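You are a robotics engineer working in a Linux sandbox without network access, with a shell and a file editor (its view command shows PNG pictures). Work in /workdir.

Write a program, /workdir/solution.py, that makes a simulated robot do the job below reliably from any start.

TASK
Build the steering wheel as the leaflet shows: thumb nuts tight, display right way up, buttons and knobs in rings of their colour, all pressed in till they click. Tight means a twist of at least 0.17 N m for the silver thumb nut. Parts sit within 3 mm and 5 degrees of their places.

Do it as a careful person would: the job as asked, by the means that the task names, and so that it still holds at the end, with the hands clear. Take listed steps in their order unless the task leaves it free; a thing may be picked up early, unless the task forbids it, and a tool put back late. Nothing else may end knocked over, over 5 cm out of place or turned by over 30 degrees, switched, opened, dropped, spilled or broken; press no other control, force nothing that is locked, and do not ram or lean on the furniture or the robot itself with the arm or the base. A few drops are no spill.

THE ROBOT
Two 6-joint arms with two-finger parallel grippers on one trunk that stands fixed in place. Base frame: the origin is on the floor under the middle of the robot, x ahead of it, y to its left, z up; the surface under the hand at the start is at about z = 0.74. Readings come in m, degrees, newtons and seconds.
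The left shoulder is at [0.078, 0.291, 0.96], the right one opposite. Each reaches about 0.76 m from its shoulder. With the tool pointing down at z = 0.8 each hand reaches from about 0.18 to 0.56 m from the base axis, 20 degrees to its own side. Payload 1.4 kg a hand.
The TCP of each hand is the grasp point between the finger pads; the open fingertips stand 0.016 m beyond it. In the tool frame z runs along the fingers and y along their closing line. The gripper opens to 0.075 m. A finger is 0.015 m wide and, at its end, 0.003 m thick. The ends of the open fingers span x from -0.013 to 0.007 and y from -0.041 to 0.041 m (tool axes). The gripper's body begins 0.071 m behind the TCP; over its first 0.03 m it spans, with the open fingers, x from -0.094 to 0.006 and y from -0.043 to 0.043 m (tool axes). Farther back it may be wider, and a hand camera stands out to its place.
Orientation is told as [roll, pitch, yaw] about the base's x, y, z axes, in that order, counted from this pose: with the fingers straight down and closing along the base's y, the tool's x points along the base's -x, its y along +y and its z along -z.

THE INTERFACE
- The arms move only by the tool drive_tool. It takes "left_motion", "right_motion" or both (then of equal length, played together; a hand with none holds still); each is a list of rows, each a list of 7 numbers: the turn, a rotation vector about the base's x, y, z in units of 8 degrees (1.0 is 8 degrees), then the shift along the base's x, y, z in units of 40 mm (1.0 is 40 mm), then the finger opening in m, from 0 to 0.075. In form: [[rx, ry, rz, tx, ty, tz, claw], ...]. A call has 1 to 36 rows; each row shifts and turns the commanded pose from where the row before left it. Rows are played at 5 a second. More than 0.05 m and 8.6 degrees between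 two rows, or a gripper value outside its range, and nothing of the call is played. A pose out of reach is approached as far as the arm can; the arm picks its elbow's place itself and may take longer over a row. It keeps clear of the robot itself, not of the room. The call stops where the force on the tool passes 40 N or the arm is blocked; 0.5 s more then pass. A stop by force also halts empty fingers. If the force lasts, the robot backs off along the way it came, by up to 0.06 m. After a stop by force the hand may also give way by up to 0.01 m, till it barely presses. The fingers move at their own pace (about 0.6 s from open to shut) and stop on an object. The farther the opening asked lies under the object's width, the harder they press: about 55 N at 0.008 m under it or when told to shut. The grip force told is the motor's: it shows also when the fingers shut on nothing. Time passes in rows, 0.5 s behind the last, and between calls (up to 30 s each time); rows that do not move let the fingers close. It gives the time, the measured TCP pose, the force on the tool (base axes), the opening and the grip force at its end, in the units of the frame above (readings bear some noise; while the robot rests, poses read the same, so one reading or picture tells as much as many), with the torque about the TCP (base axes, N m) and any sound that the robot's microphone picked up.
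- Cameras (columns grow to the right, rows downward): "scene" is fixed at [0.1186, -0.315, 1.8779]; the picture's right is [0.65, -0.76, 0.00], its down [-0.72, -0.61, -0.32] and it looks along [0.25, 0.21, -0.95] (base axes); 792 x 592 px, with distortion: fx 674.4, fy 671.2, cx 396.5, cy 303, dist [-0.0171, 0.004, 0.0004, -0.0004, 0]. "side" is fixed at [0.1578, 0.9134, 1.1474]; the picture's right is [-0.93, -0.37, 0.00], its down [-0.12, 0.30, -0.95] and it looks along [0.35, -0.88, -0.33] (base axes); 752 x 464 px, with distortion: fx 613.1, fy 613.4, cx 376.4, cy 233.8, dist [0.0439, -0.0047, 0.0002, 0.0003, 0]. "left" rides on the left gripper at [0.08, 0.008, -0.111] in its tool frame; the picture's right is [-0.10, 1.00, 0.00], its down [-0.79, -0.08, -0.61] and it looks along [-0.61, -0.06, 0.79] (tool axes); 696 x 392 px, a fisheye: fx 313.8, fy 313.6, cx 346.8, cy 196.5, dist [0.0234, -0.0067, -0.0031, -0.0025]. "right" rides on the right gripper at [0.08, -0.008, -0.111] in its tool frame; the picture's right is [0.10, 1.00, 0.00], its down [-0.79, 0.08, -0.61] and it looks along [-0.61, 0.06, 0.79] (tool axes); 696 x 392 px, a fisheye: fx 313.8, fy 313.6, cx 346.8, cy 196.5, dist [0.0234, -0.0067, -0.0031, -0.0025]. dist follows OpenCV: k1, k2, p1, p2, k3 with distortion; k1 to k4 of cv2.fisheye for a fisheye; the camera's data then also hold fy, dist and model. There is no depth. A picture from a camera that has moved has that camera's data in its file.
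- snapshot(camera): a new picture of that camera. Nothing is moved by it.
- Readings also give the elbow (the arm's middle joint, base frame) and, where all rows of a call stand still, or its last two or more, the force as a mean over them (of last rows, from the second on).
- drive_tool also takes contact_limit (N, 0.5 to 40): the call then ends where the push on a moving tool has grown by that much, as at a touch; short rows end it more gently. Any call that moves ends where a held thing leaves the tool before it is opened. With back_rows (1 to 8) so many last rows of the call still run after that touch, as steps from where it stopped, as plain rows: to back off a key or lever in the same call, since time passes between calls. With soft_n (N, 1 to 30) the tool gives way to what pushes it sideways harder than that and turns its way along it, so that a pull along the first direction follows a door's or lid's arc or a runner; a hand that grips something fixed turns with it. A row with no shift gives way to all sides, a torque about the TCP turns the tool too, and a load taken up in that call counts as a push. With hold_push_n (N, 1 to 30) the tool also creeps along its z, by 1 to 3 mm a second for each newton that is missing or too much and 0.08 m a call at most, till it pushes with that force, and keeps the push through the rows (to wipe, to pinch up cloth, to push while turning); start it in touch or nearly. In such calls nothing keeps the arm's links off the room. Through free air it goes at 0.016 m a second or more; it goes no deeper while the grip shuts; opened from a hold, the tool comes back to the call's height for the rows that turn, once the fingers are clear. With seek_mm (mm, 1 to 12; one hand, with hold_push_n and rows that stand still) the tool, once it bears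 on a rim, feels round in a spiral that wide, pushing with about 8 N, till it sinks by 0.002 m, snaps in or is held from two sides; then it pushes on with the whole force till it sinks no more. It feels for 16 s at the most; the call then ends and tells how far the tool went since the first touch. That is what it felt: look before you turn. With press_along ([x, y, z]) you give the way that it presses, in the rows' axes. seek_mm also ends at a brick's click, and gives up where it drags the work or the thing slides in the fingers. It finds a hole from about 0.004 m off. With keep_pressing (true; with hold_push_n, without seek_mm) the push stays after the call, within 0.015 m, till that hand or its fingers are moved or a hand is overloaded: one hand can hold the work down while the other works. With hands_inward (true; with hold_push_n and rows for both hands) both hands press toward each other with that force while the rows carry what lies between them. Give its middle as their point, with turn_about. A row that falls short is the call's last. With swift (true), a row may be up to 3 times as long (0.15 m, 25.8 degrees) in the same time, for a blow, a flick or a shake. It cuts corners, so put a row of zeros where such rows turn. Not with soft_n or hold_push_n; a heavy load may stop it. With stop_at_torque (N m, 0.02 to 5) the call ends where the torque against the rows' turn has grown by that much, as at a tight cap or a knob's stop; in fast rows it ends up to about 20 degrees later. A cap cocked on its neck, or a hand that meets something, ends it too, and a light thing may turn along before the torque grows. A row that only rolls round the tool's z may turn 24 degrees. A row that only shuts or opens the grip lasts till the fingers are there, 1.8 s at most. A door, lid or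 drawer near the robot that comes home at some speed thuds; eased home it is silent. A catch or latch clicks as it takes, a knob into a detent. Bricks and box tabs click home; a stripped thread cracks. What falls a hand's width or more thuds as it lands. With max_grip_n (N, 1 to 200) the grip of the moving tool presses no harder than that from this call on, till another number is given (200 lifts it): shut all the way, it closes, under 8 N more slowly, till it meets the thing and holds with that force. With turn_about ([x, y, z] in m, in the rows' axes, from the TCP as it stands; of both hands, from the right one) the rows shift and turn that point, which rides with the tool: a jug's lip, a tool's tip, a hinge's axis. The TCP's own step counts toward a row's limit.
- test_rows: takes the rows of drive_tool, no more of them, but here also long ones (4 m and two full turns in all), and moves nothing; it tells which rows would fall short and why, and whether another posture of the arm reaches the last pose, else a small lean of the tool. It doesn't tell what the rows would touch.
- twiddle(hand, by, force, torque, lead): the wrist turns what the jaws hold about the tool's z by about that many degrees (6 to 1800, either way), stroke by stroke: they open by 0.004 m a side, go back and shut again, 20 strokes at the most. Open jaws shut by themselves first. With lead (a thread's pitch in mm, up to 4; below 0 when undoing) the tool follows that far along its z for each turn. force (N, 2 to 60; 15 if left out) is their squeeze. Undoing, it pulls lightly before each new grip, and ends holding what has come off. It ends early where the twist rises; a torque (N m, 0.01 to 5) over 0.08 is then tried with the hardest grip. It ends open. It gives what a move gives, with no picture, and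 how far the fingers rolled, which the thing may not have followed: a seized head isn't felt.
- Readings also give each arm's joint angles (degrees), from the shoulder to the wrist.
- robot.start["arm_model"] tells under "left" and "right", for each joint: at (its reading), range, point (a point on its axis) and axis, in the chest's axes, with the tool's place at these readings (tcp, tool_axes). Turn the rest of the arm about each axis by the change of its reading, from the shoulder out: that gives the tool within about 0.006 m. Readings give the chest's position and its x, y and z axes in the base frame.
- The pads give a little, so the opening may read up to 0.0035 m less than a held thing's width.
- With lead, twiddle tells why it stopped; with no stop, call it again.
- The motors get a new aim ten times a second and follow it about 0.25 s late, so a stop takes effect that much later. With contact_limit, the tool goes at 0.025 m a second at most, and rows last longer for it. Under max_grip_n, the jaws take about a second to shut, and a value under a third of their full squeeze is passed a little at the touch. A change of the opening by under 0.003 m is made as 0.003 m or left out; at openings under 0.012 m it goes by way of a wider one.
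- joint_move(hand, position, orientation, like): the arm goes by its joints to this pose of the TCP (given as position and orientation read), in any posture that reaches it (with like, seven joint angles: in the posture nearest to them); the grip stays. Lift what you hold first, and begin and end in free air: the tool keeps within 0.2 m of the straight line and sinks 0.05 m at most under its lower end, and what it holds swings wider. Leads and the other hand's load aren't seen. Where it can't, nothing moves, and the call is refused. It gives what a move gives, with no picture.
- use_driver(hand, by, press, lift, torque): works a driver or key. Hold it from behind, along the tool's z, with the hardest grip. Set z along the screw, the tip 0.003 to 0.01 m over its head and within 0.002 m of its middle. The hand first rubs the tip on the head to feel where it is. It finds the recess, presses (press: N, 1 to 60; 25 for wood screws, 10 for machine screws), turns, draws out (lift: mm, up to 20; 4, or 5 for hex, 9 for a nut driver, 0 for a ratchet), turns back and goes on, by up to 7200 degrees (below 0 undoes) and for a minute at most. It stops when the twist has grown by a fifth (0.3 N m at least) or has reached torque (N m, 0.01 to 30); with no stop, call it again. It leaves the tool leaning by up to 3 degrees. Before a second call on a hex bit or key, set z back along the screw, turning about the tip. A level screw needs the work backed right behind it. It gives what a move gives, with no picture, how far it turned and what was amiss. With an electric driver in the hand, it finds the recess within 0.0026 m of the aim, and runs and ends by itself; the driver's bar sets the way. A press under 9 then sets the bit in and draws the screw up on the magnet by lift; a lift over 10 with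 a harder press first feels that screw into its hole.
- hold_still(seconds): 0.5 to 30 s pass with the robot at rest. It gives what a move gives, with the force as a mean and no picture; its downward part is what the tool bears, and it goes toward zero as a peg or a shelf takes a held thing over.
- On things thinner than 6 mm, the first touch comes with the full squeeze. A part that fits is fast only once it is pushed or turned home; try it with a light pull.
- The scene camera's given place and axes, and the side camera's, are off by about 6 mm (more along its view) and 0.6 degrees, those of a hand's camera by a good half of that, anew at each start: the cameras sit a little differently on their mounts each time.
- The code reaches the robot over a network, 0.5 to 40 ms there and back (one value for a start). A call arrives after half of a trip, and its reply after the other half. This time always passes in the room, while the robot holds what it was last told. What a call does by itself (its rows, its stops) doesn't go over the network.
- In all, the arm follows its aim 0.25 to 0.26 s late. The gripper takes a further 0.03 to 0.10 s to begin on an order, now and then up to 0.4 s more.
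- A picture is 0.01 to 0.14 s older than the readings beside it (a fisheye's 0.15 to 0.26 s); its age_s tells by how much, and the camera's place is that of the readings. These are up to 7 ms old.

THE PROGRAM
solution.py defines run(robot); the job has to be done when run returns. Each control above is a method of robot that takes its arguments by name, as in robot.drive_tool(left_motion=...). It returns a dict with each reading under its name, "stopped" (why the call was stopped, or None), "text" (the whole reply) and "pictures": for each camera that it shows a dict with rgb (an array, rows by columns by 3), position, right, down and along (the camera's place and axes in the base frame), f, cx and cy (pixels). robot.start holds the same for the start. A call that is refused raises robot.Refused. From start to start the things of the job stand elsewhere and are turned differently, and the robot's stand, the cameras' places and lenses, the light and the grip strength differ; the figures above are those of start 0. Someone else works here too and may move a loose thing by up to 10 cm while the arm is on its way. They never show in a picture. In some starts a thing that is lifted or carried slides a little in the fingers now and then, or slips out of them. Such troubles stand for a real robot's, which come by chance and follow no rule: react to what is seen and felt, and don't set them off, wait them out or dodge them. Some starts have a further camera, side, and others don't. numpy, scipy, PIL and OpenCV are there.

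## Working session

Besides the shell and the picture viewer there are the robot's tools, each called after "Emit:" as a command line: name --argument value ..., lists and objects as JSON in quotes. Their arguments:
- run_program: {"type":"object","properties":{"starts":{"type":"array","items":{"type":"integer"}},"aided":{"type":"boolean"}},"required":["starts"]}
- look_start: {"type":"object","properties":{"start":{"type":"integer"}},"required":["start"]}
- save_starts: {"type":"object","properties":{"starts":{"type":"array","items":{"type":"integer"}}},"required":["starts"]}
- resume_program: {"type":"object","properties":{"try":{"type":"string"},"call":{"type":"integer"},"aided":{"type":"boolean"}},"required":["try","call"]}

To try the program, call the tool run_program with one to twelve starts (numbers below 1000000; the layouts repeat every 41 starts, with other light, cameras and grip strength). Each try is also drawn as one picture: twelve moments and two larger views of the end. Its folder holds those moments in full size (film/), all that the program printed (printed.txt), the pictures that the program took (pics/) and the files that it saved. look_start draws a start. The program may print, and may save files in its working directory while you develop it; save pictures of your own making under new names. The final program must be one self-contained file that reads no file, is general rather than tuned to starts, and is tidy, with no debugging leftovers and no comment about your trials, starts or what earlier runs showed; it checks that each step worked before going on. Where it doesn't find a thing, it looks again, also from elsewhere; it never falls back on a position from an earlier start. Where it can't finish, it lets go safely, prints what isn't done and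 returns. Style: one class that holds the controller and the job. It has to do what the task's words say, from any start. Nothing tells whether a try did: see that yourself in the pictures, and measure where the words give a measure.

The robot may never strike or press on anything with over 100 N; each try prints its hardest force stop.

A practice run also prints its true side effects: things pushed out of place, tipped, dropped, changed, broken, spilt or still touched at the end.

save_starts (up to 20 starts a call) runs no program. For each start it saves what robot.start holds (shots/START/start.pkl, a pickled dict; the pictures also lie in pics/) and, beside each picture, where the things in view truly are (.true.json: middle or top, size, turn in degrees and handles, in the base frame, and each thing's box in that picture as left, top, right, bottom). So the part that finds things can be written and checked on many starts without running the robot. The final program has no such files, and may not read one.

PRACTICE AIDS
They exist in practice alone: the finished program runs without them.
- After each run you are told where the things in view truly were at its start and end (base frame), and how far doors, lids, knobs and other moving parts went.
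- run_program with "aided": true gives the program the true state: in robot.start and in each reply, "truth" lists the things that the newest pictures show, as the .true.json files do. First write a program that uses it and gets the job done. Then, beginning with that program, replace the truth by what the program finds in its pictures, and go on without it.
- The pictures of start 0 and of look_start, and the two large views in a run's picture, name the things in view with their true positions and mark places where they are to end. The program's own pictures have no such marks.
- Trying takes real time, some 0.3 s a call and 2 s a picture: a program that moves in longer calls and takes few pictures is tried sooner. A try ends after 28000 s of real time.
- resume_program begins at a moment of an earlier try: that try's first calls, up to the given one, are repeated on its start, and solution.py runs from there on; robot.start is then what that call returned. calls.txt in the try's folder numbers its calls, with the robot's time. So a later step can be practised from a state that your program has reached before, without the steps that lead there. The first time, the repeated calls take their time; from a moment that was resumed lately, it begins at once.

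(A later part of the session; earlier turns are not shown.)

```bash
cd /workdir; cat src/p9_steps.py
```

```text
    # ------------------------------------------------------------ taking and laying down

    def locate(self, part, aside):
        """Looks closely at a part with the hand that is to take it, and gives the plan for that."""
        if part["name"] not in self.known:
            twins = [item for item in self.parts if item["kind"] == part["kind"] in ("nut", "grip") and item["name"] not in self.seated]
            self.lost |= {item["name"] for item in twins}
            self.search(twins or [part])
        if part["name"] not in self.known:
            raise Trouble(f"the {part['name']} is nowhere to be seen")
        way, looked = self.plan(part, aside), []
        hand = way["hand"] if way else self.nearer_hand(part)
        while hand not in looked:
            looked.append(hand)
            self.take_turn(hand)
            self.inspect(hand, part)
            way = self.plan(part, aside, hand)
            hand = way["hand"] if way else hand
        self.take_turn(hand)
        return way

    def approach(self, hand, name, hold, opening):
        """Brings the tool to just over a pose on a thing, looking at that thing on the way down."""
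        def above(height):
            T = self.resting(self.things[name]) @ hold
            return pose(height * way_out(T)) @ T

        self.grasp(hand, opening)
        self.travel(hand, above(0.045))
        for height in (0.022, 0.011):
            if not self.see(hand, name) and not self.is_blind(hand, above(0.0)):
                raise Trouble(f"the {name} does not show under the fingers")
            self.sink(hand, above(height), 0.15)
        return above

    def hover(self, hand, T, point):
        """Creeps up to a true pose until this point on the tool is over its place, and gives the step that is left there."""
        for _ in range(4):
            self.sink(hand, T, 0.05)
            miss = step_between(self.tool(hand) @ pose(point), T @ pose(point))
            if np.linalg.norm(miss[:2]) < 1 * MM:
                break
        return miss

    def draw_out(self, hand, part):
        """Moves a part that has just been taken out from under the work or the robot's shelf."""
        T = self.where(part["name"])
        higher = [name for name in self.seated if self.where(name)[2, 3] > T[2, 3] + 5 * MM]
        boxes = self.obstacles(self.known - set(higher))[len(self.blocks):] + ROBOT_BOXES
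        angles, lengths = combinations(range(0, 360, 30), np.arange(0, 0.06, 0.005))
        moves = pose(spin("z", angles)[:, :3, 0] * lengths[:, None])
        gaps = clearance(moves @ T, corners_of(part["shape"]), boxes, 0.012)
        best = np.argmax(gaps - lengths / 10)
        if lengths[best] > 0:
            self.rise(hand, 0.009, 0.2)
            self.glide(hand, moves[best] @ self.tool(hand), 0.2)

    def pick(self, part, way):
        """Takes a part in the planned way, lifts it and sees how it sits in the fingers."""
        name, hand, hold = part["name"], way["hand"], self.resting(part) @ way["poses"]
        opening = float(opening_for(hold, way["widths"]))
        self.failed_holds[name].append((hand, hold))
        above = self.approach(hand, name, way["poses"], opening)
        self.sink(hand, above(0.0))
        if self.tool(hand)[2, 3] > above(0.007)[2, 3]:
            raise Trouble(f"the fingers met something beside the {name}")
        source, width = self.resting(part), self.grasp(hand, 0.0)
        in_hand = inverse(self.tool(hand)) @ source
        least = 2 * part["core"][2] if is_long(part) else part["holds"]["widths"].min()
        if not 0.8 * least - 1 * MM < width < 1.1 * way["widths"] + 3 * MM:
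            self.grasp(hand, opening)
            if width < 3 * MM:
                self.false_places.append(self.centre(part))
            raise Trouble(f"the fingers did not shut on the {name}")
        self.believe(name, in_hand, spread_of(1.5, 1.5, 1.5, 2, 3, 2), hand)
        self.overturned -= {name} - self.misfits
        self.misfits.discard(name)
        self.held = {"hand": hand, "part": part, "width": width, "source": source, "taken at": self.tool(hand), "square": False}
        if source[2, 3] > TABLE + 0.018 and source[2, 2] > 0.995 and "blocks" in part:
            self.blocks.append(box_around(carry(source, at_height(part["blocks"], 0) * MM), heading(source[:3, 0])))
        self.draw_out(hand, part)
        self.rise(hand, 0.035, 0.3)
        self.held["width"] = self.reading[hand + "_grip_width"]
        view, square = self.snap(hand), squared(part, in_hand, self.held["width"])
        if square is not None:
            to_beat = -1.0 if alike(part, in_hand, square) else self.measure(view, name)["merit"] - 0.1
            self.believe(name, square, spread_of(1.5, 1.0, 1.5, 1.5, 3, 1.5), hand)
            self.held["square"] = self.measure(view, name)["merit"] > to_beat
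        if not self.held["square"]:
            self.believe(name, in_hand, spread_of(1.5, 1.5, 1.5, 3, 3, 3), hand)
        seen = self.observe(view, name, SLIDE if self.held["square"] else spread_of(3, 3, 3, 12, 12, 12))
        if not seen or name in self.lost and source[2, 3] > TABLE + 0.015 and self.measure(view, name)["merit"] < 0.75:
            self.held["square"] = False
        self.failed_holds[name].pop()
        self.clicked.discard(name)

    def bear_on(self, part, hand, start, depth):
        """Brings the shut fingers to this pose over a part, and lets them down on it."""
        on_it = inverse(self.resting(part)) @ start
        self.take_turn(hand)
        above = self.approach(hand, part["name"], on_it, 0.0)
        self.hover(hand, shift(z=5 * MM) @ above(0.0), PAD)
        self.touch_down(hand, depth)

    def drag(self, part):
        """Draws a part that no hand can take into easier reach, with the shut fingers on its top."""
        hand, start, move, end = self.plan_drag(part)
        self.bear_on(part, hand, start, 0.005)
        self.glide(hand, pose(1.15 * move) @ self.tool(hand), 0.1, 1.0, hold_push_n=5, press_along=[0, 0, -1])
        self.withdraw(hand)
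        self.believe(part["name"], end, spread_of(20, 20, 3, 5, 5, 20))

    def draw(self, part, board, hand, start, move):
        """Draws a board a little nearer by a part that stands in it; the second stroke makes up for the arm's give."""
        self.drawn.setdefault(board["name"], self.where(board["name"])[:3, 3])
        self.bear_on(part, hand, start, 0.012)
        x, y, _ = self.tool(hand)[:3, 3] + move
        for _ in range(2):
            T = self.tool(hand)
            self.glide(hand, pose((x, y, T[2, 3]), T[:3, :3]), 0.1, 1.0, hold_push_n=4, press_along=[0, 0, -1])
        self.rise(hand, 0.03, 0.2)
        self.take_along([board["name"], *self.riders(board)], pose(move))
        self.loosen(board["name"], spread_of(8, 8, 0, 0, 0, 4))

    def load_at(self, T, height=0.0):
        """The tool's pose that puts the held part this high over the pose T."""
        return shift(z=height) @ T @ inverse(self.value[self.held["part"]["name"]])

    def let_go(self, T):
        """The held part is at T from now on."""
        self.believe(self.held["part"]["name"], T, spread_of(3, 3, 3, 3, 3, 5), anchor=self.held["hand"] + " fingers")
        self.held = None

    def release(self, T):
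        hand, width = self.held["hand"], self.held["width"]
        self.let_go(T)
        self.grasp(hand, width + 0.011)
        self.withdraw(hand)

    def lay_down(self, place):
        """Sets the held part down at this pose, by feel."""
        hand, name = self.held["hand"], self.held["part"]["name"]
        self.tried_places[name].append(place)
        self.travel(hand, self.load_at(place, 0.03))
        self.observe(self.snap(hand), name, SLIDE)
        self.sink(hand, self.load_at(place, 0.012))
        self.touch_down(hand, 0.012)
        if self.where(name)[2, 3] > place[2, 3] + 0.01:
            self.blocks.append(box_around(carry(place, corners_of(self.things[name]["shape"]))))
            raise Trouble(f"something is in the way under the {name}")
        self.release(place)

    # ------------------------------------------------------------ seating

    def see_base(self, view):
        return self.observe(view, self.base(), spread_of(0.6, 0.6, 0.3, 0.2, 0.2, 0.5)) > 0

    def look_at_work(self, hand):
        """Measures the held part and the work in one view, and tells whether the work showed."""
        view, name = self.snap(hand), self.held["part"]["name"]
        self.loosen(name, spread_of(0.2, 0.1, 0.2, 0.2, 0.4, 0.2))
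        self.held["merit"] = self.observe(view, name, SLIDE)
        return self.see_base(view)

    def height_over_seat(self):
        """How high the held part is over its seat, as read and as seen; the arm may be bent by a load, so nothing is learnt."""
        hand, part = self.held["hand"], self.held["part"]
        value, spread = dict(self.value), self.spread.copy()
        read = step_between(self.seat_of(part), self.where(part["name"]))
        self.loosen(hand + " play", np.eye(6) * PLAY ** 2)
        self.look_at_work(hand)
        seen = step_between(self.seat_of(part), self.where(part["name"]))
        self.value, self.spread = value, spread
        return (read[2] + seen[2]) / 2 if np.linalg.norm(seen[:2]) < 8 * MM else np.inf

    def insert(self):
        """Brings the held part over its seat, lets it find its way in, and tries to press it home."""
        hand, part = self.held["hand"], self.held["part"]
        name, depth, plate = part["name"], part["depth"], part["kind"] == "plate"
        proud = 0.0 if plate else max(part["proud"], overhang(self.load_way())[0])
        twist = spin("z", part["turns"][self.seating_costs(hand, part, self.load_way(), self.obstacles()).argmin()])

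        def above(height):
            """A leaning tool slides forward when it touches, so it aims a little short."""
            T = self.load_at(self.seat_of(part) @ twist, depth + height)
            return shift(*-4 * MM * T[:2, 2] * np.linalg.norm(T[:2, 2])) @ T

        def is_in(share):
            return name in self.clicked or self.height_over_seat() < proud + share * (depth - proud)

        def goes_in(share):
            if not is_in(share):
                return False
            if part["kind"] not in CLICKING or name in self.clicked:
                return True
            self.press(hand, name, 30)
            return is_in(0.35)

        top = max(0.04, self.seat_of(part)[2, 3] + 0.085 - (above(0.0) @ self.value[hand + " camera"])[2, 3])
        self.travel(hand, above(top))
        self.brought.add(name)
        self.unseated[name], merits = 0, []
        for width in (5, 7, 9, 9):
            seen = self.look_at_work(hand)
            merits.append(self.held["merit"])
            faded = is_round(part) and merits[-1] < merits[0] - 0.3
            if faded or self.seating_costs(hand, part, self.load_way(), self.obstacles(), -0.4).min() == np.inf:
                raise Trouble(f"the {name} has turned in the fingers")
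            for height in (top / 2, 0.009):
                self.sink(hand, above(height), 0.15)
                seen |= self.look_at_work(hand)
            if not seen:
                self.distrust(hand)
                raise Trouble(f"the seat of the {name} does not show")
            aside = shift(*self.random.normal(0, 1.3 * MM, 2) * (plate and width > 5))
            miss = self.hover(hand, aside @ above(0.004), self.value[name][:3, 3])
            if np.linalg.norm(miss[:2]) < 4 * MM and np.linalg.norm(miss[3:]) < math.radians(9):
                self.touch_down(hand, depth - proud + 0.004)
                if goes_in(0.35):
                    return
                self.push(hand, 8, 2, seek_mm=width)
                if goes_in(0.4 if plate else 0.55):
                    return
                self.push(hand, 2)
            self.rise(hand, max(above(0.7 * top)[2, 3] - self.tool(hand)[2, 3], 0.005), 0.15)
        raise Trouble(f"the {name} does not go in")

    def seat(self):
        """Seats the held part and lets it go; one that is still to be pressed has to show at its seat from two sides."""
        hand, part = self.held["hand"], self.held["part"]
        self.insert()
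        self.push(hand, 2)
        self.release(self.where(part["name"]))
        self.confirm(hand, part, 1 + (part["kind"] in CLICKING and part["name"] not in self.clicked))

    def seen_at_seat(self, hand, part):
        """How far a part is seen from its seat, in the room's axes; None where it does not show there."""
        view = self.snap(hand)
        self.see_base(view)
        view["camera"], seat = self.where(hand + " camera"), self.seat_of(part)
        screens, doubt = self.screens(view, part["name"]), spread_of(0.6, 0.6, 4, 1.5, 1.5, 1)
        fits = [fit_shape(view, part["shape"], seat, doubt, screens, 6, shift(z=z) @ seat) for z in np.arange(0, 0.013, 0.003)]
        fits = [fit for fit in fits if fit["share"] > part["shows"] and fit["count"] > 15 and fit["pose"][2, 3] > seat[2, 3] - 4.5 * MM]
        return step_between(seat, max(fits, key=lambda fit: fit["share"])["pose"]) if fits else None

    def confirm(self, hand, part, views=1):
        """Counts a part as seated if so many views show it down at its seat, from where the hand is or from elsewhere.
        Gives its height there."""
        name = part["name"]
        self.seated.pop(name, None)
        self.known.add(name)
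        self.believe(name, self.seat_of(part), spread_of(0.5, 0.5, 0.3, 0.15, 0.15, 1), anchor=self.base())
        for yaw in (None, 50, -50):
            if yaw is not None:
                self.look_at(hand, self.seat_of(part)[:3, 3], yaw, 20, 0.17 + np.linalg.norm(corners_of(part["shape"]), axis=1).max())
            off = self.seen_at_seat(hand, part)
            views -= off is not None and off[2] < part["proud"] + 3 * MM
            if not views:
                self.seated[name] = off[2]
                return off[2]
        self.unseated[name] += 1
        raise Trouble(f"the {name} does not sit at its seat")

    def reject(self, part):
        """A part sits wrongly at its seat, and has to come off again."""
        del self.seated[part["name"]]
        self.misfits.add(part["name"])
        self.unseated[part["name"]] += 1

    def press_home(self, part):
        """Presses on a seated part with the shut fingers until it clicks, and gives the hand that did.
        Leaning fingers slide forward as they press, so they begin short of its middle."""
        _, half_width, height = corners_of(part["shape"]).max(0)
        point = self.seat_of(part)[:3, 3] + height * UP
        leans = touching(tool_pose((0, 0, 0), *combinations(ANY_TURN, range(-12, 51, 6))))
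        ahead = leans[:, :3, 2] * (1, 1, 0)
        leans = pose(-0.9 * half_width * ahead * np.linalg.norm(ahead, axis=1, keepdims=True)) @ leans
        way = {"poses": leans, "widths": np.zeros(len(leans))}
        costs = {hand: self.costs(hand, pose([point + 4 * MM * UP]), way, self.obstacles(), 0.0)[0] + 3 * leans[:, 2, 2]
                 + 0.2 * (hand in self.parked) for hand in HANDS}
        hand = min(HANDS, key=lambda hand: costs[hand].min())
        if costs[hand].min() == np.inf:
            raise Trouble(f"no hand can press the {part['name']}")
        on_base = inverse(self.where(self.base())) @ pose(point) @ leans[costs[hand].argmin()]
        self.take_turn(hand)
        self.approach(hand, self.base(), on_base, 0.0)
        self.touch_down(hand, 0.011)
        if part["name"] not in self.clicked:
            self.press(hand, part["name"], 54)
        self.rise(hand, 0.045)
        return hand

    # ------------------------------------------------------------ tightening

    def plan_strokes(self, part):
        """The hand, its hold on a nut that is on its stud, and the yaw about which it can turn that nut and by how much."""
        boxes, options = self.obstacles([part["name"]]), []
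        for hand, hold in itertools.product(HANDS, holds([((0, 0), 0, 22, 0)], [5.5], range(2, 57, 4))["poses"]):
            place = pose(self.seat_of(part)[:3, 3])
            yaws = heading(place[:3, 3] - shoulder_of(hand)) + np.arange(-115, 116, 5)
            free = self.ease(hand, place @ spin("z", yaws) @ hold, 0.036, boxes) > 0.4
            for good, run in itertools.groupby(zip(yaws, free), lambda pair: pair[1]):
                span = [yaw for yaw, _ in run]
                merit = min(span[-1] - span[0], 180) + 200 * -hold[2, 2] - 30 * (hand in self.parked)
                if good and span[-1] - span[0] >= 20:
                    options.append((merit, hand, hold, np.mean(span), min(span[-1] - span[0], 180) / 2))
        if not options:
            raise Trouble(f"no hand can turn the {part['name']}")
        return max(options, key=lambda option: option[0])[1:]

    def tighten(self, part):
        """Runs a nut down stroke by stroke, and tightens it until it holds well over the twist that is asked."""
        name, to_go = part["name"], self.seated[part["name"]] / MM * 360
        if to_go < 2 * 360 and name not in self.efforts:
            self.reject(part)
            self.overturned.add(name)
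            raise Trouble(f"the {name} went on upside down")
        hand, hold, middle, most = self.plan_strokes(part)
        rate = 14 * min(1.0, 0.1 / (0.06 + 0.22 * np.linalg.norm(hold[:2, 2])))
        squeeze, yaw, turned, tight = 0.018, middle, 0.0, False

        def at(angle):
            return pose(self.seat_of(part)[:3, 3]) @ spin("z", angle) @ hold

        def swing(start, end, opening, wait, pace=rate, trust=0.0, **options):
            """Turns the hand about the nut. Open fingers go a little higher, clear of the clamp plate; shut ones bear down on a nut that has not caught."""
            self.opening[hand] = opening
            shares = np.r_[np.zeros(wait), eased(abs(end - start) / pace), [1.0, 1.0] * (trust > 0)]
            lifts = np.where(np.arange(len(shares)) < len(shares) - 2, 4 * MM * (trust > 0), 0.0)
            lifts -= 3 * MM * np.minimum(2 * shares, 1.0) * (opening < 0.03 and turned < 200)
            path = [self.told_for(hand, shift(z=lift) @ at(start + share * (end - start))) for share, lift in zip(shares, lifts)]
            self.drive(hand, path, trust, swift=True, **options)
            return (start + end) / 2 + wrap(heading(self.tool(hand)[:3, 1]) - heading(at((start + end) / 2)[:3, 1]))

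        def twists(opening, enough=np.inf):
            """The greatest twist at the wrist after any of some short steps."""
            steps, found = middle + np.linspace(1, -1, 5) * min(20, most), []
            swing(yaw, steps[0], 0.036, 2, trust=0.4)
            for start, end in zip(steps, steps[1:]):
                reached = swing(start, end, opening, 3 * (not found), 5)
                found.append(self.reading[hand + "_torque"][2])
                if found[-1] > enough or (enough < np.inf and not holds_the_nut()):
                    break
            return reached, max(found)

        def holds_the_nut():
            return self.reading[hand + "_grip_width"] > 0.0193 and self.reading[hand + "_gripper_force"] > 5

        self.take_turn(hand)
        self.approach(hand, self.base(), inverse(self.where(self.base())) @ at(yaw), 0.036)
        self.sink(hand, at(yaw))
        yaw, idle = twists(0.036)
        near_end = name in self.efforts
        self.efforts.append(name)
        while turned < to_go + 4.5 * 360:
            if near_end:
                yaw, twist = twists(squeeze - 3.5 * MM, idle + 0.3)
                tight = twist > idle + 0.3 and holds_the_nut()
                if tight or not holds_the_nut():
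                    break
            half = most if turned > 80 else min(most, 25)
            swing(yaw, middle + half, 0.036, 2, trust=0.4)
            yaw = swing(middle + half, middle - half, squeeze, 2, stop_at_torque=0.24)
            turned += max(middle + half - yaw, 20)
            if self.reading[hand + "_grip_width"] < squeeze + 0.5 * MM and not holds_the_nut():
                break
            squeeze += np.clip((self.reading[hand + "_gripper_force"] - 24) * 0.07 * MM, -0.5 * MM, 0.5 * MM)
            near_end = self.reading["stopped"] or self.reading[hand + "_torque"][2] > idle + 0.2 or turned > min(to_go, 6.3 * 360)
        self.grasp(hand, 0.036)
        self.rise(hand, 0.04)
        if self.confirm(hand, part) > 3 * MM or not tight:
            raise Trouble(f"the {name} is not tight")

    # ------------------------------------------------------------ the job

    def recover(self):
        """Gets the hands clear, and lays down what they hold: at a free place, or else where it was taken."""
        for hand in HANDS:
            if hand not in self.parked:
                self.withdraw(hand)
        if self.held:
            try:
                place = self.plan_load(True)
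            except Trouble:
                place = self.held["source"]
                if self.costs(self.held["hand"], place[None], self.load_way(), [], 0.0, -0.3).min() == np.inf:
                    place = self.held["taken at"] @ self.value[self.held["part"]["name"]]
            self.lay_down(place)

    def set_down(self):
        """Sets the held part down on whatever is under it."""
        for _ in range(2):
            self.touch_down(self.held["hand"], 0.08)
        self.release(self.where(self.held["part"]["name"]))

    def attempt(self, action, *arguments):
        """Tells whether an action went without trouble."""
        try:
            action(*arguments)
        except (Trouble, self.robot.Refused) as trouble:
            print(f"Trouble: {trouble}.")
            return False
        return True

    def advance(self, part, aside):
        """Moves a part on by one step: within reach, to a better place, or to its seat and fast."""
        name = part["name"]
        if name not in self.seated:
            aside = aside or name in self.misfits
            way = self.locate(part, aside)
            drawing = self.plan_draw(part) if way is None or way["cost"] > 4.0 else None
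            if np.linalg.norm(self.where(name)[:3, 3] - self.seat_of(part)[:3, 3]) < part["proud"] + 3 * MM and not aside:
                self.confirm(min(HANDS, key=lambda hand: hand in self.parked), part)
            elif drawing:
                return self.draw(part, *drawing)
            elif way is None:
                return self.drag(part)
            else:
                self.pick(part, way)
                place = self.plan_load(aside)
                if place is not None:
                    return self.lay_down(place)
                self.seat()
        if part["kind"] == "nut":
            self.tighten(part)
        elif part["kind"] in CLICKING and name not in self.clicked:
            self.confirm(self.press_home(part), part)
            self.efforts.append(name)
            if name not in self.clicked:
                if self.efforts.count(name) % 3 == 0:
                    self.reject(part)
                raise Trouble(f"the {name} did not click")
        self.done.append(name)

    def work_on(self, part, aside=False):
        """Advances a part and tells whether that went well; if not, gets ready for another try."""
        went_well = self.attempt(self.advance, part, aside)
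        if not went_well and not any(self.attempt(self.recover) for _ in range(3)) and self.held:
            self.set_down()
        return went_well

    def survey(self):
        self.search(self.fixtures + self.parts)
        if "jig" not in self.known:
            raise Trouble("the jig is nowhere to be seen")
        corners = np.concatenate([carry(self.where(name), corners_of(self.things[name]["shape"])) for name in self.known])
        among = np.zeros(self.bare.shape, np.uint8)
        cv2.fillConvexPoly(among, cv2.convexHull(((corners - GRID[0, 0])[:, :2] / GRID_STEP).astype(np.int32)), 1)
        self.bare &= among > 0

    def fit(self, parts):
        """Fits the parts of one step, in any order; one that gives trouble waits for the others."""
        waiting = [part for part in parts if part["name"] not in self.done]
        while waiting:
            part = waiting.pop(0)
            name, went_well = part["name"], self.work_on(part)
            self.patience[name] -= 1 if went_well else 2
            if name not in self.done and self.patience[name] > 0:
                waiting.insert(0 if went_well else len(waiting), part)
            elif name not in self.done and part["kind"] == "plate":
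                raise Trouble(f"the {name} could not be fitted")
            elif name not in self.done and name not in self.seated:
                self.known.discard(name)

    def check_over(self):
        """Looks at the pressed parts once more; one that has come loose or is not at its seat is not done."""
        for part in self.parts:
            if part["kind"] in CLICKING and part["name"] in self.done:
                hand = min(HANDS, key=lambda hand: hand in self.parked)
                if not (part["name"] in self.clicked and self.attempt(self.confirm, hand, part)):
                    self.done.remove(part["name"])

    def build(self):
        self.survey()
        for part in self.parts:
            for _ in range(4):
                if part["name"] not in self.known or "blocks" in part or not self.is_hemmed_in(part):
                    break
                self.work_on(part, aside=True)
        for _, step in itertools.groupby(self.parts, lambda part: part["name"] if part["kind"] == "plate" else part["kind"]):
            self.fit(step)
        self.check_over()
        self.patience = {name: max(left, 6) for name, left in self.patience.items()}
        self.fit(self.parts)

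    def run(self):
        self.attempt(self.build)
        if self.held:
            self.attempt(self.set_down)
        for hand in HANDS:
            if not self.attempt(self.park, hand):
                self.attempt(self.rise, hand, 0.1)
        missing = [part["name"] for part in self.parts if part["name"] not in self.done]
        print("Not done: " + ", ".join(missing) + "." if missing else "The steering wheel is built.")


def run(robot):
    WheelBuilder(robot).run()
```

```bash
cd /workdir; cat src/p1_geom.py src/p2_prims.py src/p3_vision.py src/p4_arm.py
```

```text
"""Builds the steering wheel of the leaflet with two soft arms and their hand cameras."""
import itertools
import math

import cv2
import numpy as np
from numpy.linalg import inv as inverse
from scipy.spatial import ConvexHull
from scipy.spatial.transform import Rotation

MM = 0.001
UP = np.array([0.0, 0.0, 1.0])
HANDS = ("left", "right")


# ---------------------------------------------------------------- poses

def turn(vector):
    """The rotation matrix of a rotation vector in radians."""
    return cv2.Rodrigues(np.asarray(vector, float).reshape(3, 1))[0]


def turn_of(matrix):
    return Rotation.from_matrix(matrix[:3, :3]).as_rotvec()


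def pose(position=(0, 0, 0), matrix=None):
    """A pose, or one for each of many positions."""
    result = np.tile(np.eye(4), np.shape(position)[:-1] + (1, 1))
    result[..., :3, 3] = position
    if matrix is not None:
        result[..., :3, :3] = matrix
    return result


def shift(x=0.0, y=0.0, z=0.0):
    return pose(np.stack(np.broadcast_arrays(x, y, z), -1))


def spin(axis, degrees):
    """A pose that only turns, about the axis "x", "y" or "z"; or one for each of many angles."""
    (i, j), angles = {"x": (1, 2), "y": (2, 0), "z": (0, 1)}[axis], np.radians(degrees)
    T = np.tile(np.eye(4), angles.shape + (1, 1))
    T[..., i, i], T[..., i, j], T[..., j, i], T[..., j, j] = np.cos(angles), -np.sin(angles), np.sin(angles), np.cos(angles)
    return T


def carry(T, points):
    """Where a pose puts these points; or where each of many poses puts them all."""
    return np.asarray(points, float) @ T[..., :3, :3].swapaxes(-1, -2) + (T[:, None, :3, 3] if T.ndim > 2 else T[:3, 3])


def nudge(T, step):
    """The pose T shifted by step[:3] and turned about its own origin by step[3:]."""
    return pose(T[:3, 3] + step[:3], turn(step[3:]) @ T[:3, :3])


def step_between(A, B):
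    """The step that nudges A to B."""
    return np.r_[B[:3, 3] - A[:3, 3], turn_of(B[:3, :3] @ A[:3, :3].T)]


def spread_of(*deviations):
    """A pose's covariance from three deviations in mm and three in degrees."""
    return np.diag(np.r_[np.array(deviations[:3]) * MM, np.radians(deviations[3:])] ** 2)


def heading(vector):
    return math.degrees(math.atan2(vector[1], vector[0]))


def wrap(degrees, period=360.0):
    return (degrees + period / 2) % period - period / 2


def combinations(*ranges):
    """All combinations of these values, as one array for each range."""
    return np.array(list(itertools.product(*ranges)), float).T


def unit(v):
    return v / (np.linalg.norm(v, axis=-1, keepdims=True) + 1e-12)


# ---------------------------------------------------------------- shapes (given in mm)

def circle(x, y, radius, count=20):
    angles = np.arange(count) * 2 * math.pi / count
    return np.stack([x + radius * np.cos(angles), y + radius * np.sin(angles)], 1)


def rounded(corners, radius, count=16):
    """The outline around circles at these corners, anticlockwise."""
    points = np.concatenate([circle(x, y, radius, count) for x, y in corners])
    return points[ConvexHull(points).vertices]


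def rectangle(x0, x1, y0, y1):
    return np.array([(x0, y0), (x1, y0), (x1, y1), (x0, y1)], float)


def mirrored(right_half):
    half = np.array(right_half, float)
    return np.concatenate([half, half[::-1] * (-1, 1)])


def at_height(outline, z):
    return np.column_stack([outline, np.full(len(outline), z)])


def mark(outline, z, contrast, spacing=0.012):
    """A level edge that shows all round. Contrast weighs the logarithms of red, green and blue:
    the sum is about 1 or more higher inside the outline than outside."""
    return {"kind": "mark", "points": at_height(outline, z) * MM, "contrast": contrast, "spacing": spacing}


def wall(outline, z0, z1, contrast, spacing=0.02):
    """The silhouette of a flat piece of any outline."""
    return {**mark(outline, z1, contrast, spacing), "kind": "wall", "depth": (z1 - z0) * MM}


def solid(points, contrast=None, spacing=0.012):
    """A convex body: it hides what is behind it, and with a contrast its silhouette is an edge."""
    points = np.asarray(points, float) * MM
    planes = np.unique(ConvexHull(points).equations.round(9), axis=0)
    return {"kind": "solid", "points": points, "planes": planes, "contrast": contrast, "spacing": spacing}


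def prism(outline, z0, z1, contrast=None, spacing=0.012):
    return solid(np.concatenate([at_height(outline, z0), at_height(outline, z1)]), contrast, spacing)


def moved_planes(T, planes):
    normals = planes[:, :3] @ T[:3, :3].T
    return np.column_stack([normals, planes[:, 3] - normals @ T[:3, 3]])


def moved_shape(T, shape):
    return [{**feature, "points": carry(T, feature["points"]),
             **({"planes": moved_planes(T, feature["planes"])} if "planes" in feature else {})} for feature in shape]


def screens_of(shape, T):
    return [moved_planes(T, feature["planes"]) for feature in shape if feature["kind"] == "solid"]


def halo(outline, z, gap):
    """Points all round an outline, a gap outside it; several gaps take turns."""
    points, directions = along_loop(at_height(outline, z), cv2.arcLength(outline.astype(np.float32), True) / 60)
    return (points + np.resize(gap, (len(points), 1)) * np.cross(directions, UP)) * MM


def patch(outline, z, colour, weight=1.0, inset=2.0, without=()):
    """Points that show a colour: they fill a level outline, but for the outlines to do without."""
    def depth(polygon, point):
        return cv2.pointPolygonTest(polygon.astype(np.float32), point, True)

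    step = math.sqrt(cv2.contourArea(outline.astype(np.float32)) / 50)
    xs, ys = (np.arange(low + (high - low) % step / 2, high, step) for low, high in zip(outline.min(0), outline.max(0)))
    points = [(x, y) for x, y in [*itertools.product(xs, ys), *halo(outline, z, -inset)[::2, :2] / MM]
              if depth(outline, (x, y)) > 0.9 * inset and all(depth(gap, (x, y)) < -inset for gap in without)]
    return at_height(np.array(points), z) * MM, colour, weight


def ball(radius, z):
    """Points spread evenly over a sphere."""
    heights, angles = np.linspace(-0.97, 0.97, 40), 2.4 * np.arange(40)
    rings = np.sqrt(1 - heights ** 2)
    return (radius * np.stack([rings * np.cos(angles), rings * np.sin(angles), heights], 1) + z * UP) * MM


# ---------------------------------------------------------------- pictures

def to_pixels(picture, points):
    """Pixels of points that are given in the camera's frame."""
    x, y, z = np.moveaxis(np.asarray(points, float), -1, 0)
    k = picture.get("dist", np.zeros(5))
    if picture.get("model") == "fisheye":
        radius = np.hypot(x, y) + 1e-12
        angle = np.minimum(np.arctan2(radius, z), 1.45)
        a2 = angle * angle
        scale = angle * (1 + a2 * (k[0] + a2 * (k[1] + a2 * (k[2] + a2 * k[3])))) / radius
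        u, v = x * scale, y * scale
    else:
        a, b = x / np.maximum(z, 1e-3), y / np.maximum(z, 1e-3)
        r2 = np.minimum(a * a + b * b, 2.0)
        scale = 1 + r2 * (k[0] + r2 * (k[1] + r2 * k[4]))
        u = a * scale + 2 * k[2] * a * b + k[3] * (r2 + 2 * a * a)
        v = b * scale + k[2] * (r2 + 2 * b * b) + 2 * k[3] * a * b
    return np.stack([picture["f"] * u + picture["cx"], picture.get("fy", picture["f"]) * v + picture["cy"]], -1)


def told_camera(picture):
    return pose(picture["position"], np.array([picture["right"], picture["down"], picture["along"]], float).T)


def in_picture(picture, pixels, border=3):
    rows, columns = picture["rgb"].shape[:2]
    u, v = pixels[..., 0], pixels[..., 1]
    inside = (u > border) & (v > border) & (u < columns - 1 - border) & (v < rows - 1 - border)
    if picture.get("model") == "fisheye":
        inside &= np.hypot(u - picture["cx"], v - picture["cy"]) < 0.485 * columns - border
    return inside


def sample(image, pixels):
    flat = pixels.reshape(pixels.shape[0], -1, 2).astype(np.float32)
    values = cv2.remap(image, flat[..., 0], flat[..., 1], cv2.INTER_LINEAR, borderMode=cv2.BORDER_REPLICATE)
    return values.reshape(pixels.shape[:-1] + image.shape[2:])


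def along_loop(loop, spacing):
    """Evenly spaced points on a closed polygon, and their directions."""
    edges = np.roll(loop, -1, axis=0) - loop
    lengths = np.linalg.norm(edges, axis=1)
    ends = np.cumsum(lengths)
    count = max(int(ends[-1] / spacing), 8)
    run = (np.arange(count) + 0.5) * ends[-1] / count
    which = np.searchsorted(ends, run)
    directions = edges[which] / lengths[which, None]
    return loop[which] + directions * (run - ends[which] + lengths[which])[:, None], directions


def hidden(eye, points, planes, margin):
    """Which points lie behind the convex solid with these planes, grown by margin."""
    room = margin - planes[:, :3] @ eye - planes[:, 3]
    slope = (points - eye) @ planes[:, :3].T
    with np.errstate(divide="ignore", invalid="ignore"):
        crossing = room / slope
    enter = np.where(slope < 0, crossing, 0.0).max(1)
    leave = np.where(slope >= 0, crossing, np.inf).min(1)
    distance = np.linalg.norm(points - eye, axis=1)
    return (enter < leave) & (enter < 1 - 2.5 * max(margin, 0) / distance)


def visible_edges(shape, eye):
    """Points on the edges of a shape that an eye (in its frame) sees: place, direction, contrast and how much it may swell."""
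    found = []
    for feature in shape:
        kind, corners = feature["kind"], feature["points"]
        if feature["contrast"] is None:
            continue
        spacing = np.linalg.norm(corners.mean(0) - eye) * feature["spacing"]
        if kind == "solid":
            look = unit(corners.mean(0) - eye)
            across = unit(np.cross(look, np.eye(3)[np.argmin(abs(look))]))
            rays = corners - eye
            flat = np.stack([rays @ across, rays @ np.cross(across, look)], 1) / np.maximum(rays @ look, 1e-3)[:, None]
            points, directions = along_loop(corners[ConvexHull(flat).vertices], spacing)
        else:
            points, directions = along_loop(corners, spacing)
            if np.cross(corners, np.roll(corners, -1, axis=0)).sum(0) @ (eye - corners.mean(0)) < 0:
                continue
            if kind == "wall":
                facing = np.einsum("ij,ij->i", np.cross(directions, UP), eye - points) > 0
                points = points - np.outer(facing * feature["depth"], UP)
        keep = np.ones(len(points), bool)
        for other in shape:
            if other["kind"] == "solid" and other is not feature:
                keep &= ~hidden(eye, points, other["planes"], -0.4 * MM)
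        found.append((points[keep], directions[keep], np.broadcast_to(feature["contrast"], (keep.sum(), 2, 3)),
                      np.full(keep.sum(), feature.get("swells", 1.0))))
    if not found:
        return np.zeros((0, 3)), np.zeros((0, 3)), np.zeros((0, 2, 3)), np.zeros(0)
    return tuple(np.concatenate(column) for column in zip(*found))


def edge_table(view, shape, T, screens, reach):
    """Searches across each visible edge of a shape at pose T for steps of the expected contrast.

    Gives how each edge point moves across its edge with the pose and with a swelling of all outlines
    (pixels), and the offsets and weights of the steps that were found.
    """
    picture, to_camera = view["picture"], inverse(view["camera"])
    eye = view["camera"][:3, 3]
    points, directions, contrast, swells = visible_edges(shape, carry(inverse(T), eye))
    points, directions = carry(T, points), directions @ T[:3, :3].T
    pixels = to_pixels(picture, carry(to_camera, points))
    keep = in_picture(picture, pixels, 4)
    for planes in screens:
        keep &= ~hidden(eye, points, planes, 1.2 * MM)
    points, directions, contrast, pixels = points[keep], directions[keep], contrast[keep], pixels[keep]
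    if len(points) < 6:
        return None
    rate = np.stack([to_pixels(picture, carry(to_camera, points + 1e-5 * axis)) - pixels for axis in np.eye(3)], 2) / 1e-5
    tangent = unit(np.einsum("ijk,ik->ij", rate, directions))
    outward = np.stack([-tangent[:, 1], tangent[:, 0]], 1)
    push = np.einsum("ij,ijk->ik", outward, rate)
    jacobian = np.column_stack([push, np.cross(points - T[:3, 3], push), swells[keep]])
    run = np.arange(-reach - 2, reach + 3)
    spots = pixels[:, None] + run[None, :, None] * outward[:, None]
    colours = sum(sample(view["image"], spots + side * tangent[:, None]) for side in (-1.2, 0, 1.2)) / 3
    steepness = np.linalg.norm(colours[:, 2:] - colours[:, :-2], axis=2)
    before, here, after = steepness[:, :-2], steepness[:, 1:-1], steepness[:, 2:]
    peak = (here > before) & (here >= after) & in_picture(picture, spots[:, 2:-2], 2)
    offsets = run[2:-2] + np.clip(0.5 * (before - after) / np.minimum(before - 2 * here + after, -1e-9), -0.5, 0.5)
    logs = np.log(colours + 0.04)
    strength = np.einsum("ijk,ilk->ijl", logs[:, :-4] - logs[:, 4:], contrast).max(2)
    weights = peak * np.clip(1.4 * strength - 0.4, 0, 1)
    return {"jacobian": jacobian, "offsets": offsets, "weights": weights, "points": points,
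            "pixels": pixels, "outward": outward, "keep": keep}


def settle_edges(table, prior, lag, widths):
    """The pose step that lays the edges on their likeliest steps, in ever narrower windows."""
    jacobian, step = table["jacobian"], np.zeros(7)
    swelling = np.diag([0, 0, 0, 0, 0, 0, 1.0])
    for width in widths:
        misses = table["offsets"] - (jacobian @ step)[:, None]
        belief = table["weights"] * np.exp(-0.5 * (misses / width) ** 2)
        total = belief.sum(1)
        trust = total / (total + 0.15)
        aims = (belief * table["offsets"]).sum(1) / (total + 1e-9)
        weight = trust / max(width, 1.0) ** 2
        information = jacobian.T @ (jacobian * weight[:, None]) + swelling
        step = np.linalg.solve(information + np.pad(prior, (0, 1)), jacobian.T @ (weight * aims) + np.r_[prior @ lag, 0])
    information = information[:6, :6] - np.outer(information[:6, 6], information[6, :6]) / information[6, 6]
    return step[:6], information, trust


def fit_shape(view, shape, T, spread, screens=(), reach=8, start=None):
    """Fits a shape to a picture; T is where it is expected, and spread the covariance of that.

    Gives the pose, what the picture tells of it, and the share of the edge points that were found.
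    """
    prior = inverse(spread)
    fitted = T if start is None else start
    for span in (reach, max(reach // 2, 3), 3):
        table = edge_table(view, shape, fitted, screens, span)
        if table is None:
            return {"pose": T, "information": np.zeros((6, 6)), "share": 0.0, "count": 0}
        widths = np.geomspace(max(span / 2.5, 0.8), 0.8, 6)
        step, information, trust = settle_edges(table, prior, step_between(fitted, T), widths)
        fitted = nudge(fitted, step)
    return {"pose": fitted, "information": information, "share": float(trust.mean() / 0.85), "count": len(trust)}


def make_view(picture, camera, solids=()):
    """A picture with its camera's pose, and a mask of the pixels that these solids leave open."""
    image = np.asarray(picture["rgb"], np.float32) / 255
    mask = in_picture(picture, np.stack(np.indices(image.shape[:2])[::-1], -1)).astype(np.float32)
    for body in solids:
        corners = carry(inverse(camera), body["points"])
        points = np.linspace(corners[:, None], corners[None], 6).reshape(-1, 3)
        if (points[:, 2] > 0.02).any():
            pixels = to_pixels(picture, points[points[:, 2] > 0.02])
            cv2.fillConvexPoly(mask, cv2.convexHull(np.clip(pixels, -5000, 5000).round().astype(np.int32)), 0)
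    return {"picture": picture, "camera": camera, "open": mask, "image": cv2.GaussianBlur(image, (0, 0), 0.6)}


# ---------------------------------------------------------------- the arms

TOOL_DOWN = np.diag([-1.0, 1.0, -1.0, 1.0])
UPPER_ARM, FOREARM, FOREARM_BEND = 0.264, math.hypot(0.245, 0.06), math.atan2(0.06, 0.245)
LINKS = ((shift(), "z"), (shift(0.02), "y"), (shift(z=UPPER_ARM), "y"), (shift(0.245, 0, 0.06), "y"), (shift(0.074), "z"), (shift(), "x"))
WRIST_TO_TOOL = pose((0.1663, 0, -0.044), [[0, 0, 1], [0, 1, 0], [-1, 0, 0]])
LOWEST_ANGLES = np.radians([-100, -80, -58, -84, -80, -114])
HIGHEST_ANGLES = np.radians([100, 110, 62, 84, 80, 114])
STRAIGHT_ELBOW = 24  # as read, in degrees
GIVE = 1 / np.array([290.0, 290.0, 190.0, 25.0, 25.0, 25.0])  # radians for each N m
PAD = np.array([0.0, 0.0, 9 * MM])
FINGER_TIPS = np.array([(x, y, z) for x, z in ((7, 15), (4.5, 16), (-6, 13.3), (-17.4, 0.3)) for y in (3, -3)]) * MM
WIDE_OPEN, SPARE = 0.075, 0.013


def side_of(hand):
    return 1.0 if hand == "left" else -1.0


def other(hand):
    return HANDS[hand == "left"]


def shoulder_of(hand):
    return np.array([0.06, 0.3 * side_of(hand), 0.96])


def tool_pose(position, yaw, pitch, roll=0.0):
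    """A tool that points down; with a positive pitch its fingers lean away from its camera, and roll tilts their closing line."""
    return pose(position) @ spin("z", yaw) @ spin("x", roll) @ spin("y", -pitch) @ TOOL_DOWN


def arm_pose(hand, angles, stand=0.0):
    """The tool's pose at these joint angles, and a point and the direction of each joint's axis; stand shifts the whole arm."""
    T, axes = pose(shoulder_of(hand) + stand), []
    for (link, axis), angle in zip(LINKS, np.degrees(angles).T):
        T = T @ link @ spin(axis, angle)
        axes.append((T[..., :3, 3], T[..., :3, "xyz".index(axis)]))
    return T @ WRIST_TO_TOOL, axes


def arm_angles(hand, poses, stand=0.0):
    """The joint angles for one tool pose or many; beyond its reach the arm is stretched."""
    wrist = poses @ inverse(WRIST_TO_TOOL)
    x, y, z = np.moveaxis(wrist[..., :3, 3] - shoulder_of(hand) - stand, -1, 0)
    swing = np.arctan2(y, x)
    cos, sin = np.cos(swing)[..., None], np.sin(swing)[..., None]
    out = cos * wrist[..., 0, :3] + sin * wrist[..., 1, :3]
    across = cos * wrist[..., 1, :3] - sin * wrist[..., 0, :3]
    up = wrist[..., 2, :3]
    lean, dip = np.arcsin(np.clip(across[..., 0], -1, 1)), np.arctan2(-up[..., 0], out[..., 0])
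    roll = np.arctan2(-across[..., 2], across[..., 1])
    far, high = np.hypot(x, y) - 0.02 - 0.074 * np.cos(dip), z + 0.074 * np.sin(dip)
    bend = np.arccos(np.clip((far ** 2 + high ** 2 - UPPER_ARM ** 2 - FOREARM ** 2) / (2 * UPPER_ARM * FOREARM), -1, 1))
    lift = np.arctan2(far, high) - np.arctan2(FOREARM * np.sin(bend), UPPER_ARM + FOREARM * np.cos(bend))
    elbow = bend + FOREARM_BEND - math.pi / 2
    return np.stack([swing, lift, elbow, dip - lift - elbow, lean, roll], -1)


def joint_effects(axes, point):
    """How each joint moves and turns a point that rides on the tool."""
    return np.array([np.r_[np.cross(axis, point - origin), axis] for origin, axis in axes]).T


def joint_room(angles):
    """Degrees to the nearest limit of a joint."""
    return np.degrees(np.minimum(angles - LOWEST_ANGLES, HIGHEST_ANGLES - angles).min(-1))


def told_tool(reply, hand):
    matrix = Rotation.from_euler("xyz", reply[hand + "_orientation"], degrees=True).as_matrix()
    return pose(reply[hand + "_position"], matrix) @ TOOL_DOWN


def finger_edges(opening):
    """The outlines of the fingers as their own camera sees them."""
    outline = np.array([(7, 22.1, -48), (7, 18, -38), (7, 11.2, -22), (7, 6.7, -10), (7, 4.65, 3), (7, 2.8, 13), (7, 1.2, 14.7),
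                        (4.5, 0, 15.5), (-5.8, 0, 13), (-17.4, 0.1, 0), (-36.1, 1.4, -20)]) * MM + (0, opening / 2, 0)
    return [{"kind": "mark", "points": points, "contrast": (-0.7, -0.7, 0), "spacing": 0.008}
            for points in (outline, outline[::-1] * (1, -1, 1))]


def gripper_solids(opening):
    finger = np.array([(7, 0, 16), (-4, 0, 16), (7, 2.5, 16), (-4, 2.5, 16), (7, 0, -62), (7, 28, -62), (-75, 0, -62), (-75, 26, -62)])
    finger = finger + (0, opening / 2 / MM, 0)
    return [solid(finger), solid(finger * (1, -1, 1)), prism(rectangle(-94, 12, -70, 70), -90, -56)]


def link_solids(axes):
    """The upper arm, the forearm and the wrist, from the joints' axes."""
    joints = [axes[index][0] / MM for index in (1, 2, 3, 4)]
    return [solid(np.concatenate([ball(50, 0)[::3] / MM + end for end in ends])) for ends in zip(joints, joints[1:])]


def gripper_points(opening):
    """Points on the fingers' tips, on the rest of the fingers, and on the gripper's body, its camera and the wrist."""
    half = opening / 2 / MM
    sections = ((15, 2, 3), (13, -6, 3), (7, -11, 4), (0, -17, 5), (-5, -22, 6), (-10, -26, 7), (-16, -32, 9), (-22, -38, 11),
                (-30, -48, 14), (-38, -58, 18), (-46, -73, 23), (-55, -90, 28))
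    fingers = np.array([(x, side * (half + y), z) for z, back, thick in sections for side in (1, -1)
                        for x, y in ((7, 0), (7, thick), ((7 + back) / 2, thick), (back, 0), (back, thick / 2))]) * MM
    body = [(x, y, z) for x in (-94, -40, 12) for y in (-45, -15, 15, 45) for z in (-62, -88)] + [(-94, 0, -105)]
    body += [(x, y, z) for radius, z in ((32, -105), (78, -128), (78, -200)) for x, y in circle(-44, 0, radius, 8)]
    body += [(x, y, z) for x in (70, 103) for y in (-22, 0, 22) for z in (-104, -137)] + [(15, 0, -120), (45, 0, -120)]
    return fingers[fingers[:, 2] > 0], fingers[fingers[:, 2] <= 0], np.array(body) * MM


def opening_for(poses, widths, spare=SPARE):
    """How far to open for these holds; less at a slant, where the lower finger needs the room."""
    return np.minimum(widths + spare * (1 - 0.8 * abs(poses[..., 2, 1])), WIDE_OPEN)


def way_out(T):
    """The steepest way up from a tool pose that does not bring a finger nearer to what is between them."""
    return unit(UP - T[2, 1] * T[:3, 1])


def touching(leans):
    """These leans of the tool, shifted so that its shut fingers touch the origin from above."""
    tips = carry(leans, FINGER_TIPS)
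    weights = np.exp(-tips[..., 2:] / MM)
    return pose(-(tips * weights).sum(1) / weights.sum(1)) @ leans


def box_around(points, yaw=0.0, faces=()):
    """The planes of an eight-sided column up to the top of these points, cut by further faces."""
    angles = np.radians(yaw + 45 * np.arange(8))
    normals = np.array([*np.stack([np.cos(angles), np.sin(angles), np.zeros(8)], 1), UP, *faces])
    return {"planes": np.column_stack([normals, -(points @ normals.T).max(0)]), "middle": points.mean(0),
            "size": np.linalg.norm(points - points.mean(0), axis=1).max()}


def clearance(poses, points, boxes, enough=0.05):
    """For each of many poses, how far these points that ride on it stay off the boxes."""
    gaps = np.full(len(poses), enough)
    extent = np.linalg.norm(points, axis=1).max()
    for box in boxes:
        near = np.linalg.norm(poses[:, :3, 3] - box["middle"], axis=1) < box["size"] + extent + enough
        planes = (box["planes"] @ poses[near]).astype(np.float32)
        heights = planes[..., :3] @ points.T.astype(np.float32) + planes[..., 3:]
        gaps[near] = np.minimum(gaps[near], heights.max(1).min(1))
    return gaps


def gap_to_spikes(poses, opening, spikes):
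    """For each of many tool poses, how far the fingers' roots, the gripper's body and its camera stay off these points."""
    points, roots = carry(inverse(poses), spikes)[:, :, None] / MM, opening / 2 / MM + 18
    low, high = np.array([[(-60, -roots, -62), (5, roots, -42)], [(-94, -45, -88), (12, 45, -62)], [(-74, -30, -200), (-14, 30, -88)],
                          [(-14, -10, -128), (70, 10, -112)], [(70, -22, -137), (103, 22, -104)]]).swapaxes(0, 1)
    return np.maximum(low - points, points - high).max(3).min((1, 2)) * MM


def lowest(poses, points):
    return (poses[:, 2, :3] @ points.T).min(1) + poses[:, 2, 3]


MIDDLE_ANGLES = arm_angles("left", tool_pose(shoulder_of("left") + (0.33, 0, -0.13), 0, 0))
SHELF_FRONT, SHELF_TOP = 0.162, 0.864
SHELF = [prism(rectangle(-60, SHELF_FRONT / MM, y, y + 100), 820, SHELF_TOP / MM) for y in range(-450, 450, 100)]
ROBOT_BOXES = [box_around(at_height(rectangle(-0.2, SHELF_FRONT, -0.45, 0.45), SHELF_TOP)), box_around(at_height(circle(0, 0, 0.06), 1.6))]
ROBOT_BOXES += [box_around(at_height(circle(*shoulder_of(hand)[:2], 0.075), 1.03)) for hand in HANDS]


def lifted(T, height):
    """A tool pose raised to this height at least; beside the shelf it gives way to the front as well."""
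    rise, beside = max(height - T[2, 3], 0.0), T[0, 3] < SHELF_FRONT + 0.08 and T[2, 3] < SHELF_TOP
    return shift(beside * min(0.3 * rise, 0.02), 0, rise) @ T


def is_behind_shelf(eyes, points):
    """Whether the shelf that the arms stand on may hide each point from its eye."""
    rays = eyes - points
    crossing = points + rays * np.clip((SHELF_TOP - points[..., 2:]) / np.maximum(rays[..., 2:], 1 * MM), 0, 1)
    return (crossing[..., 0] < SHELF_FRONT + 0.012) & (abs(crossing[..., 1]) < 0.46)
```

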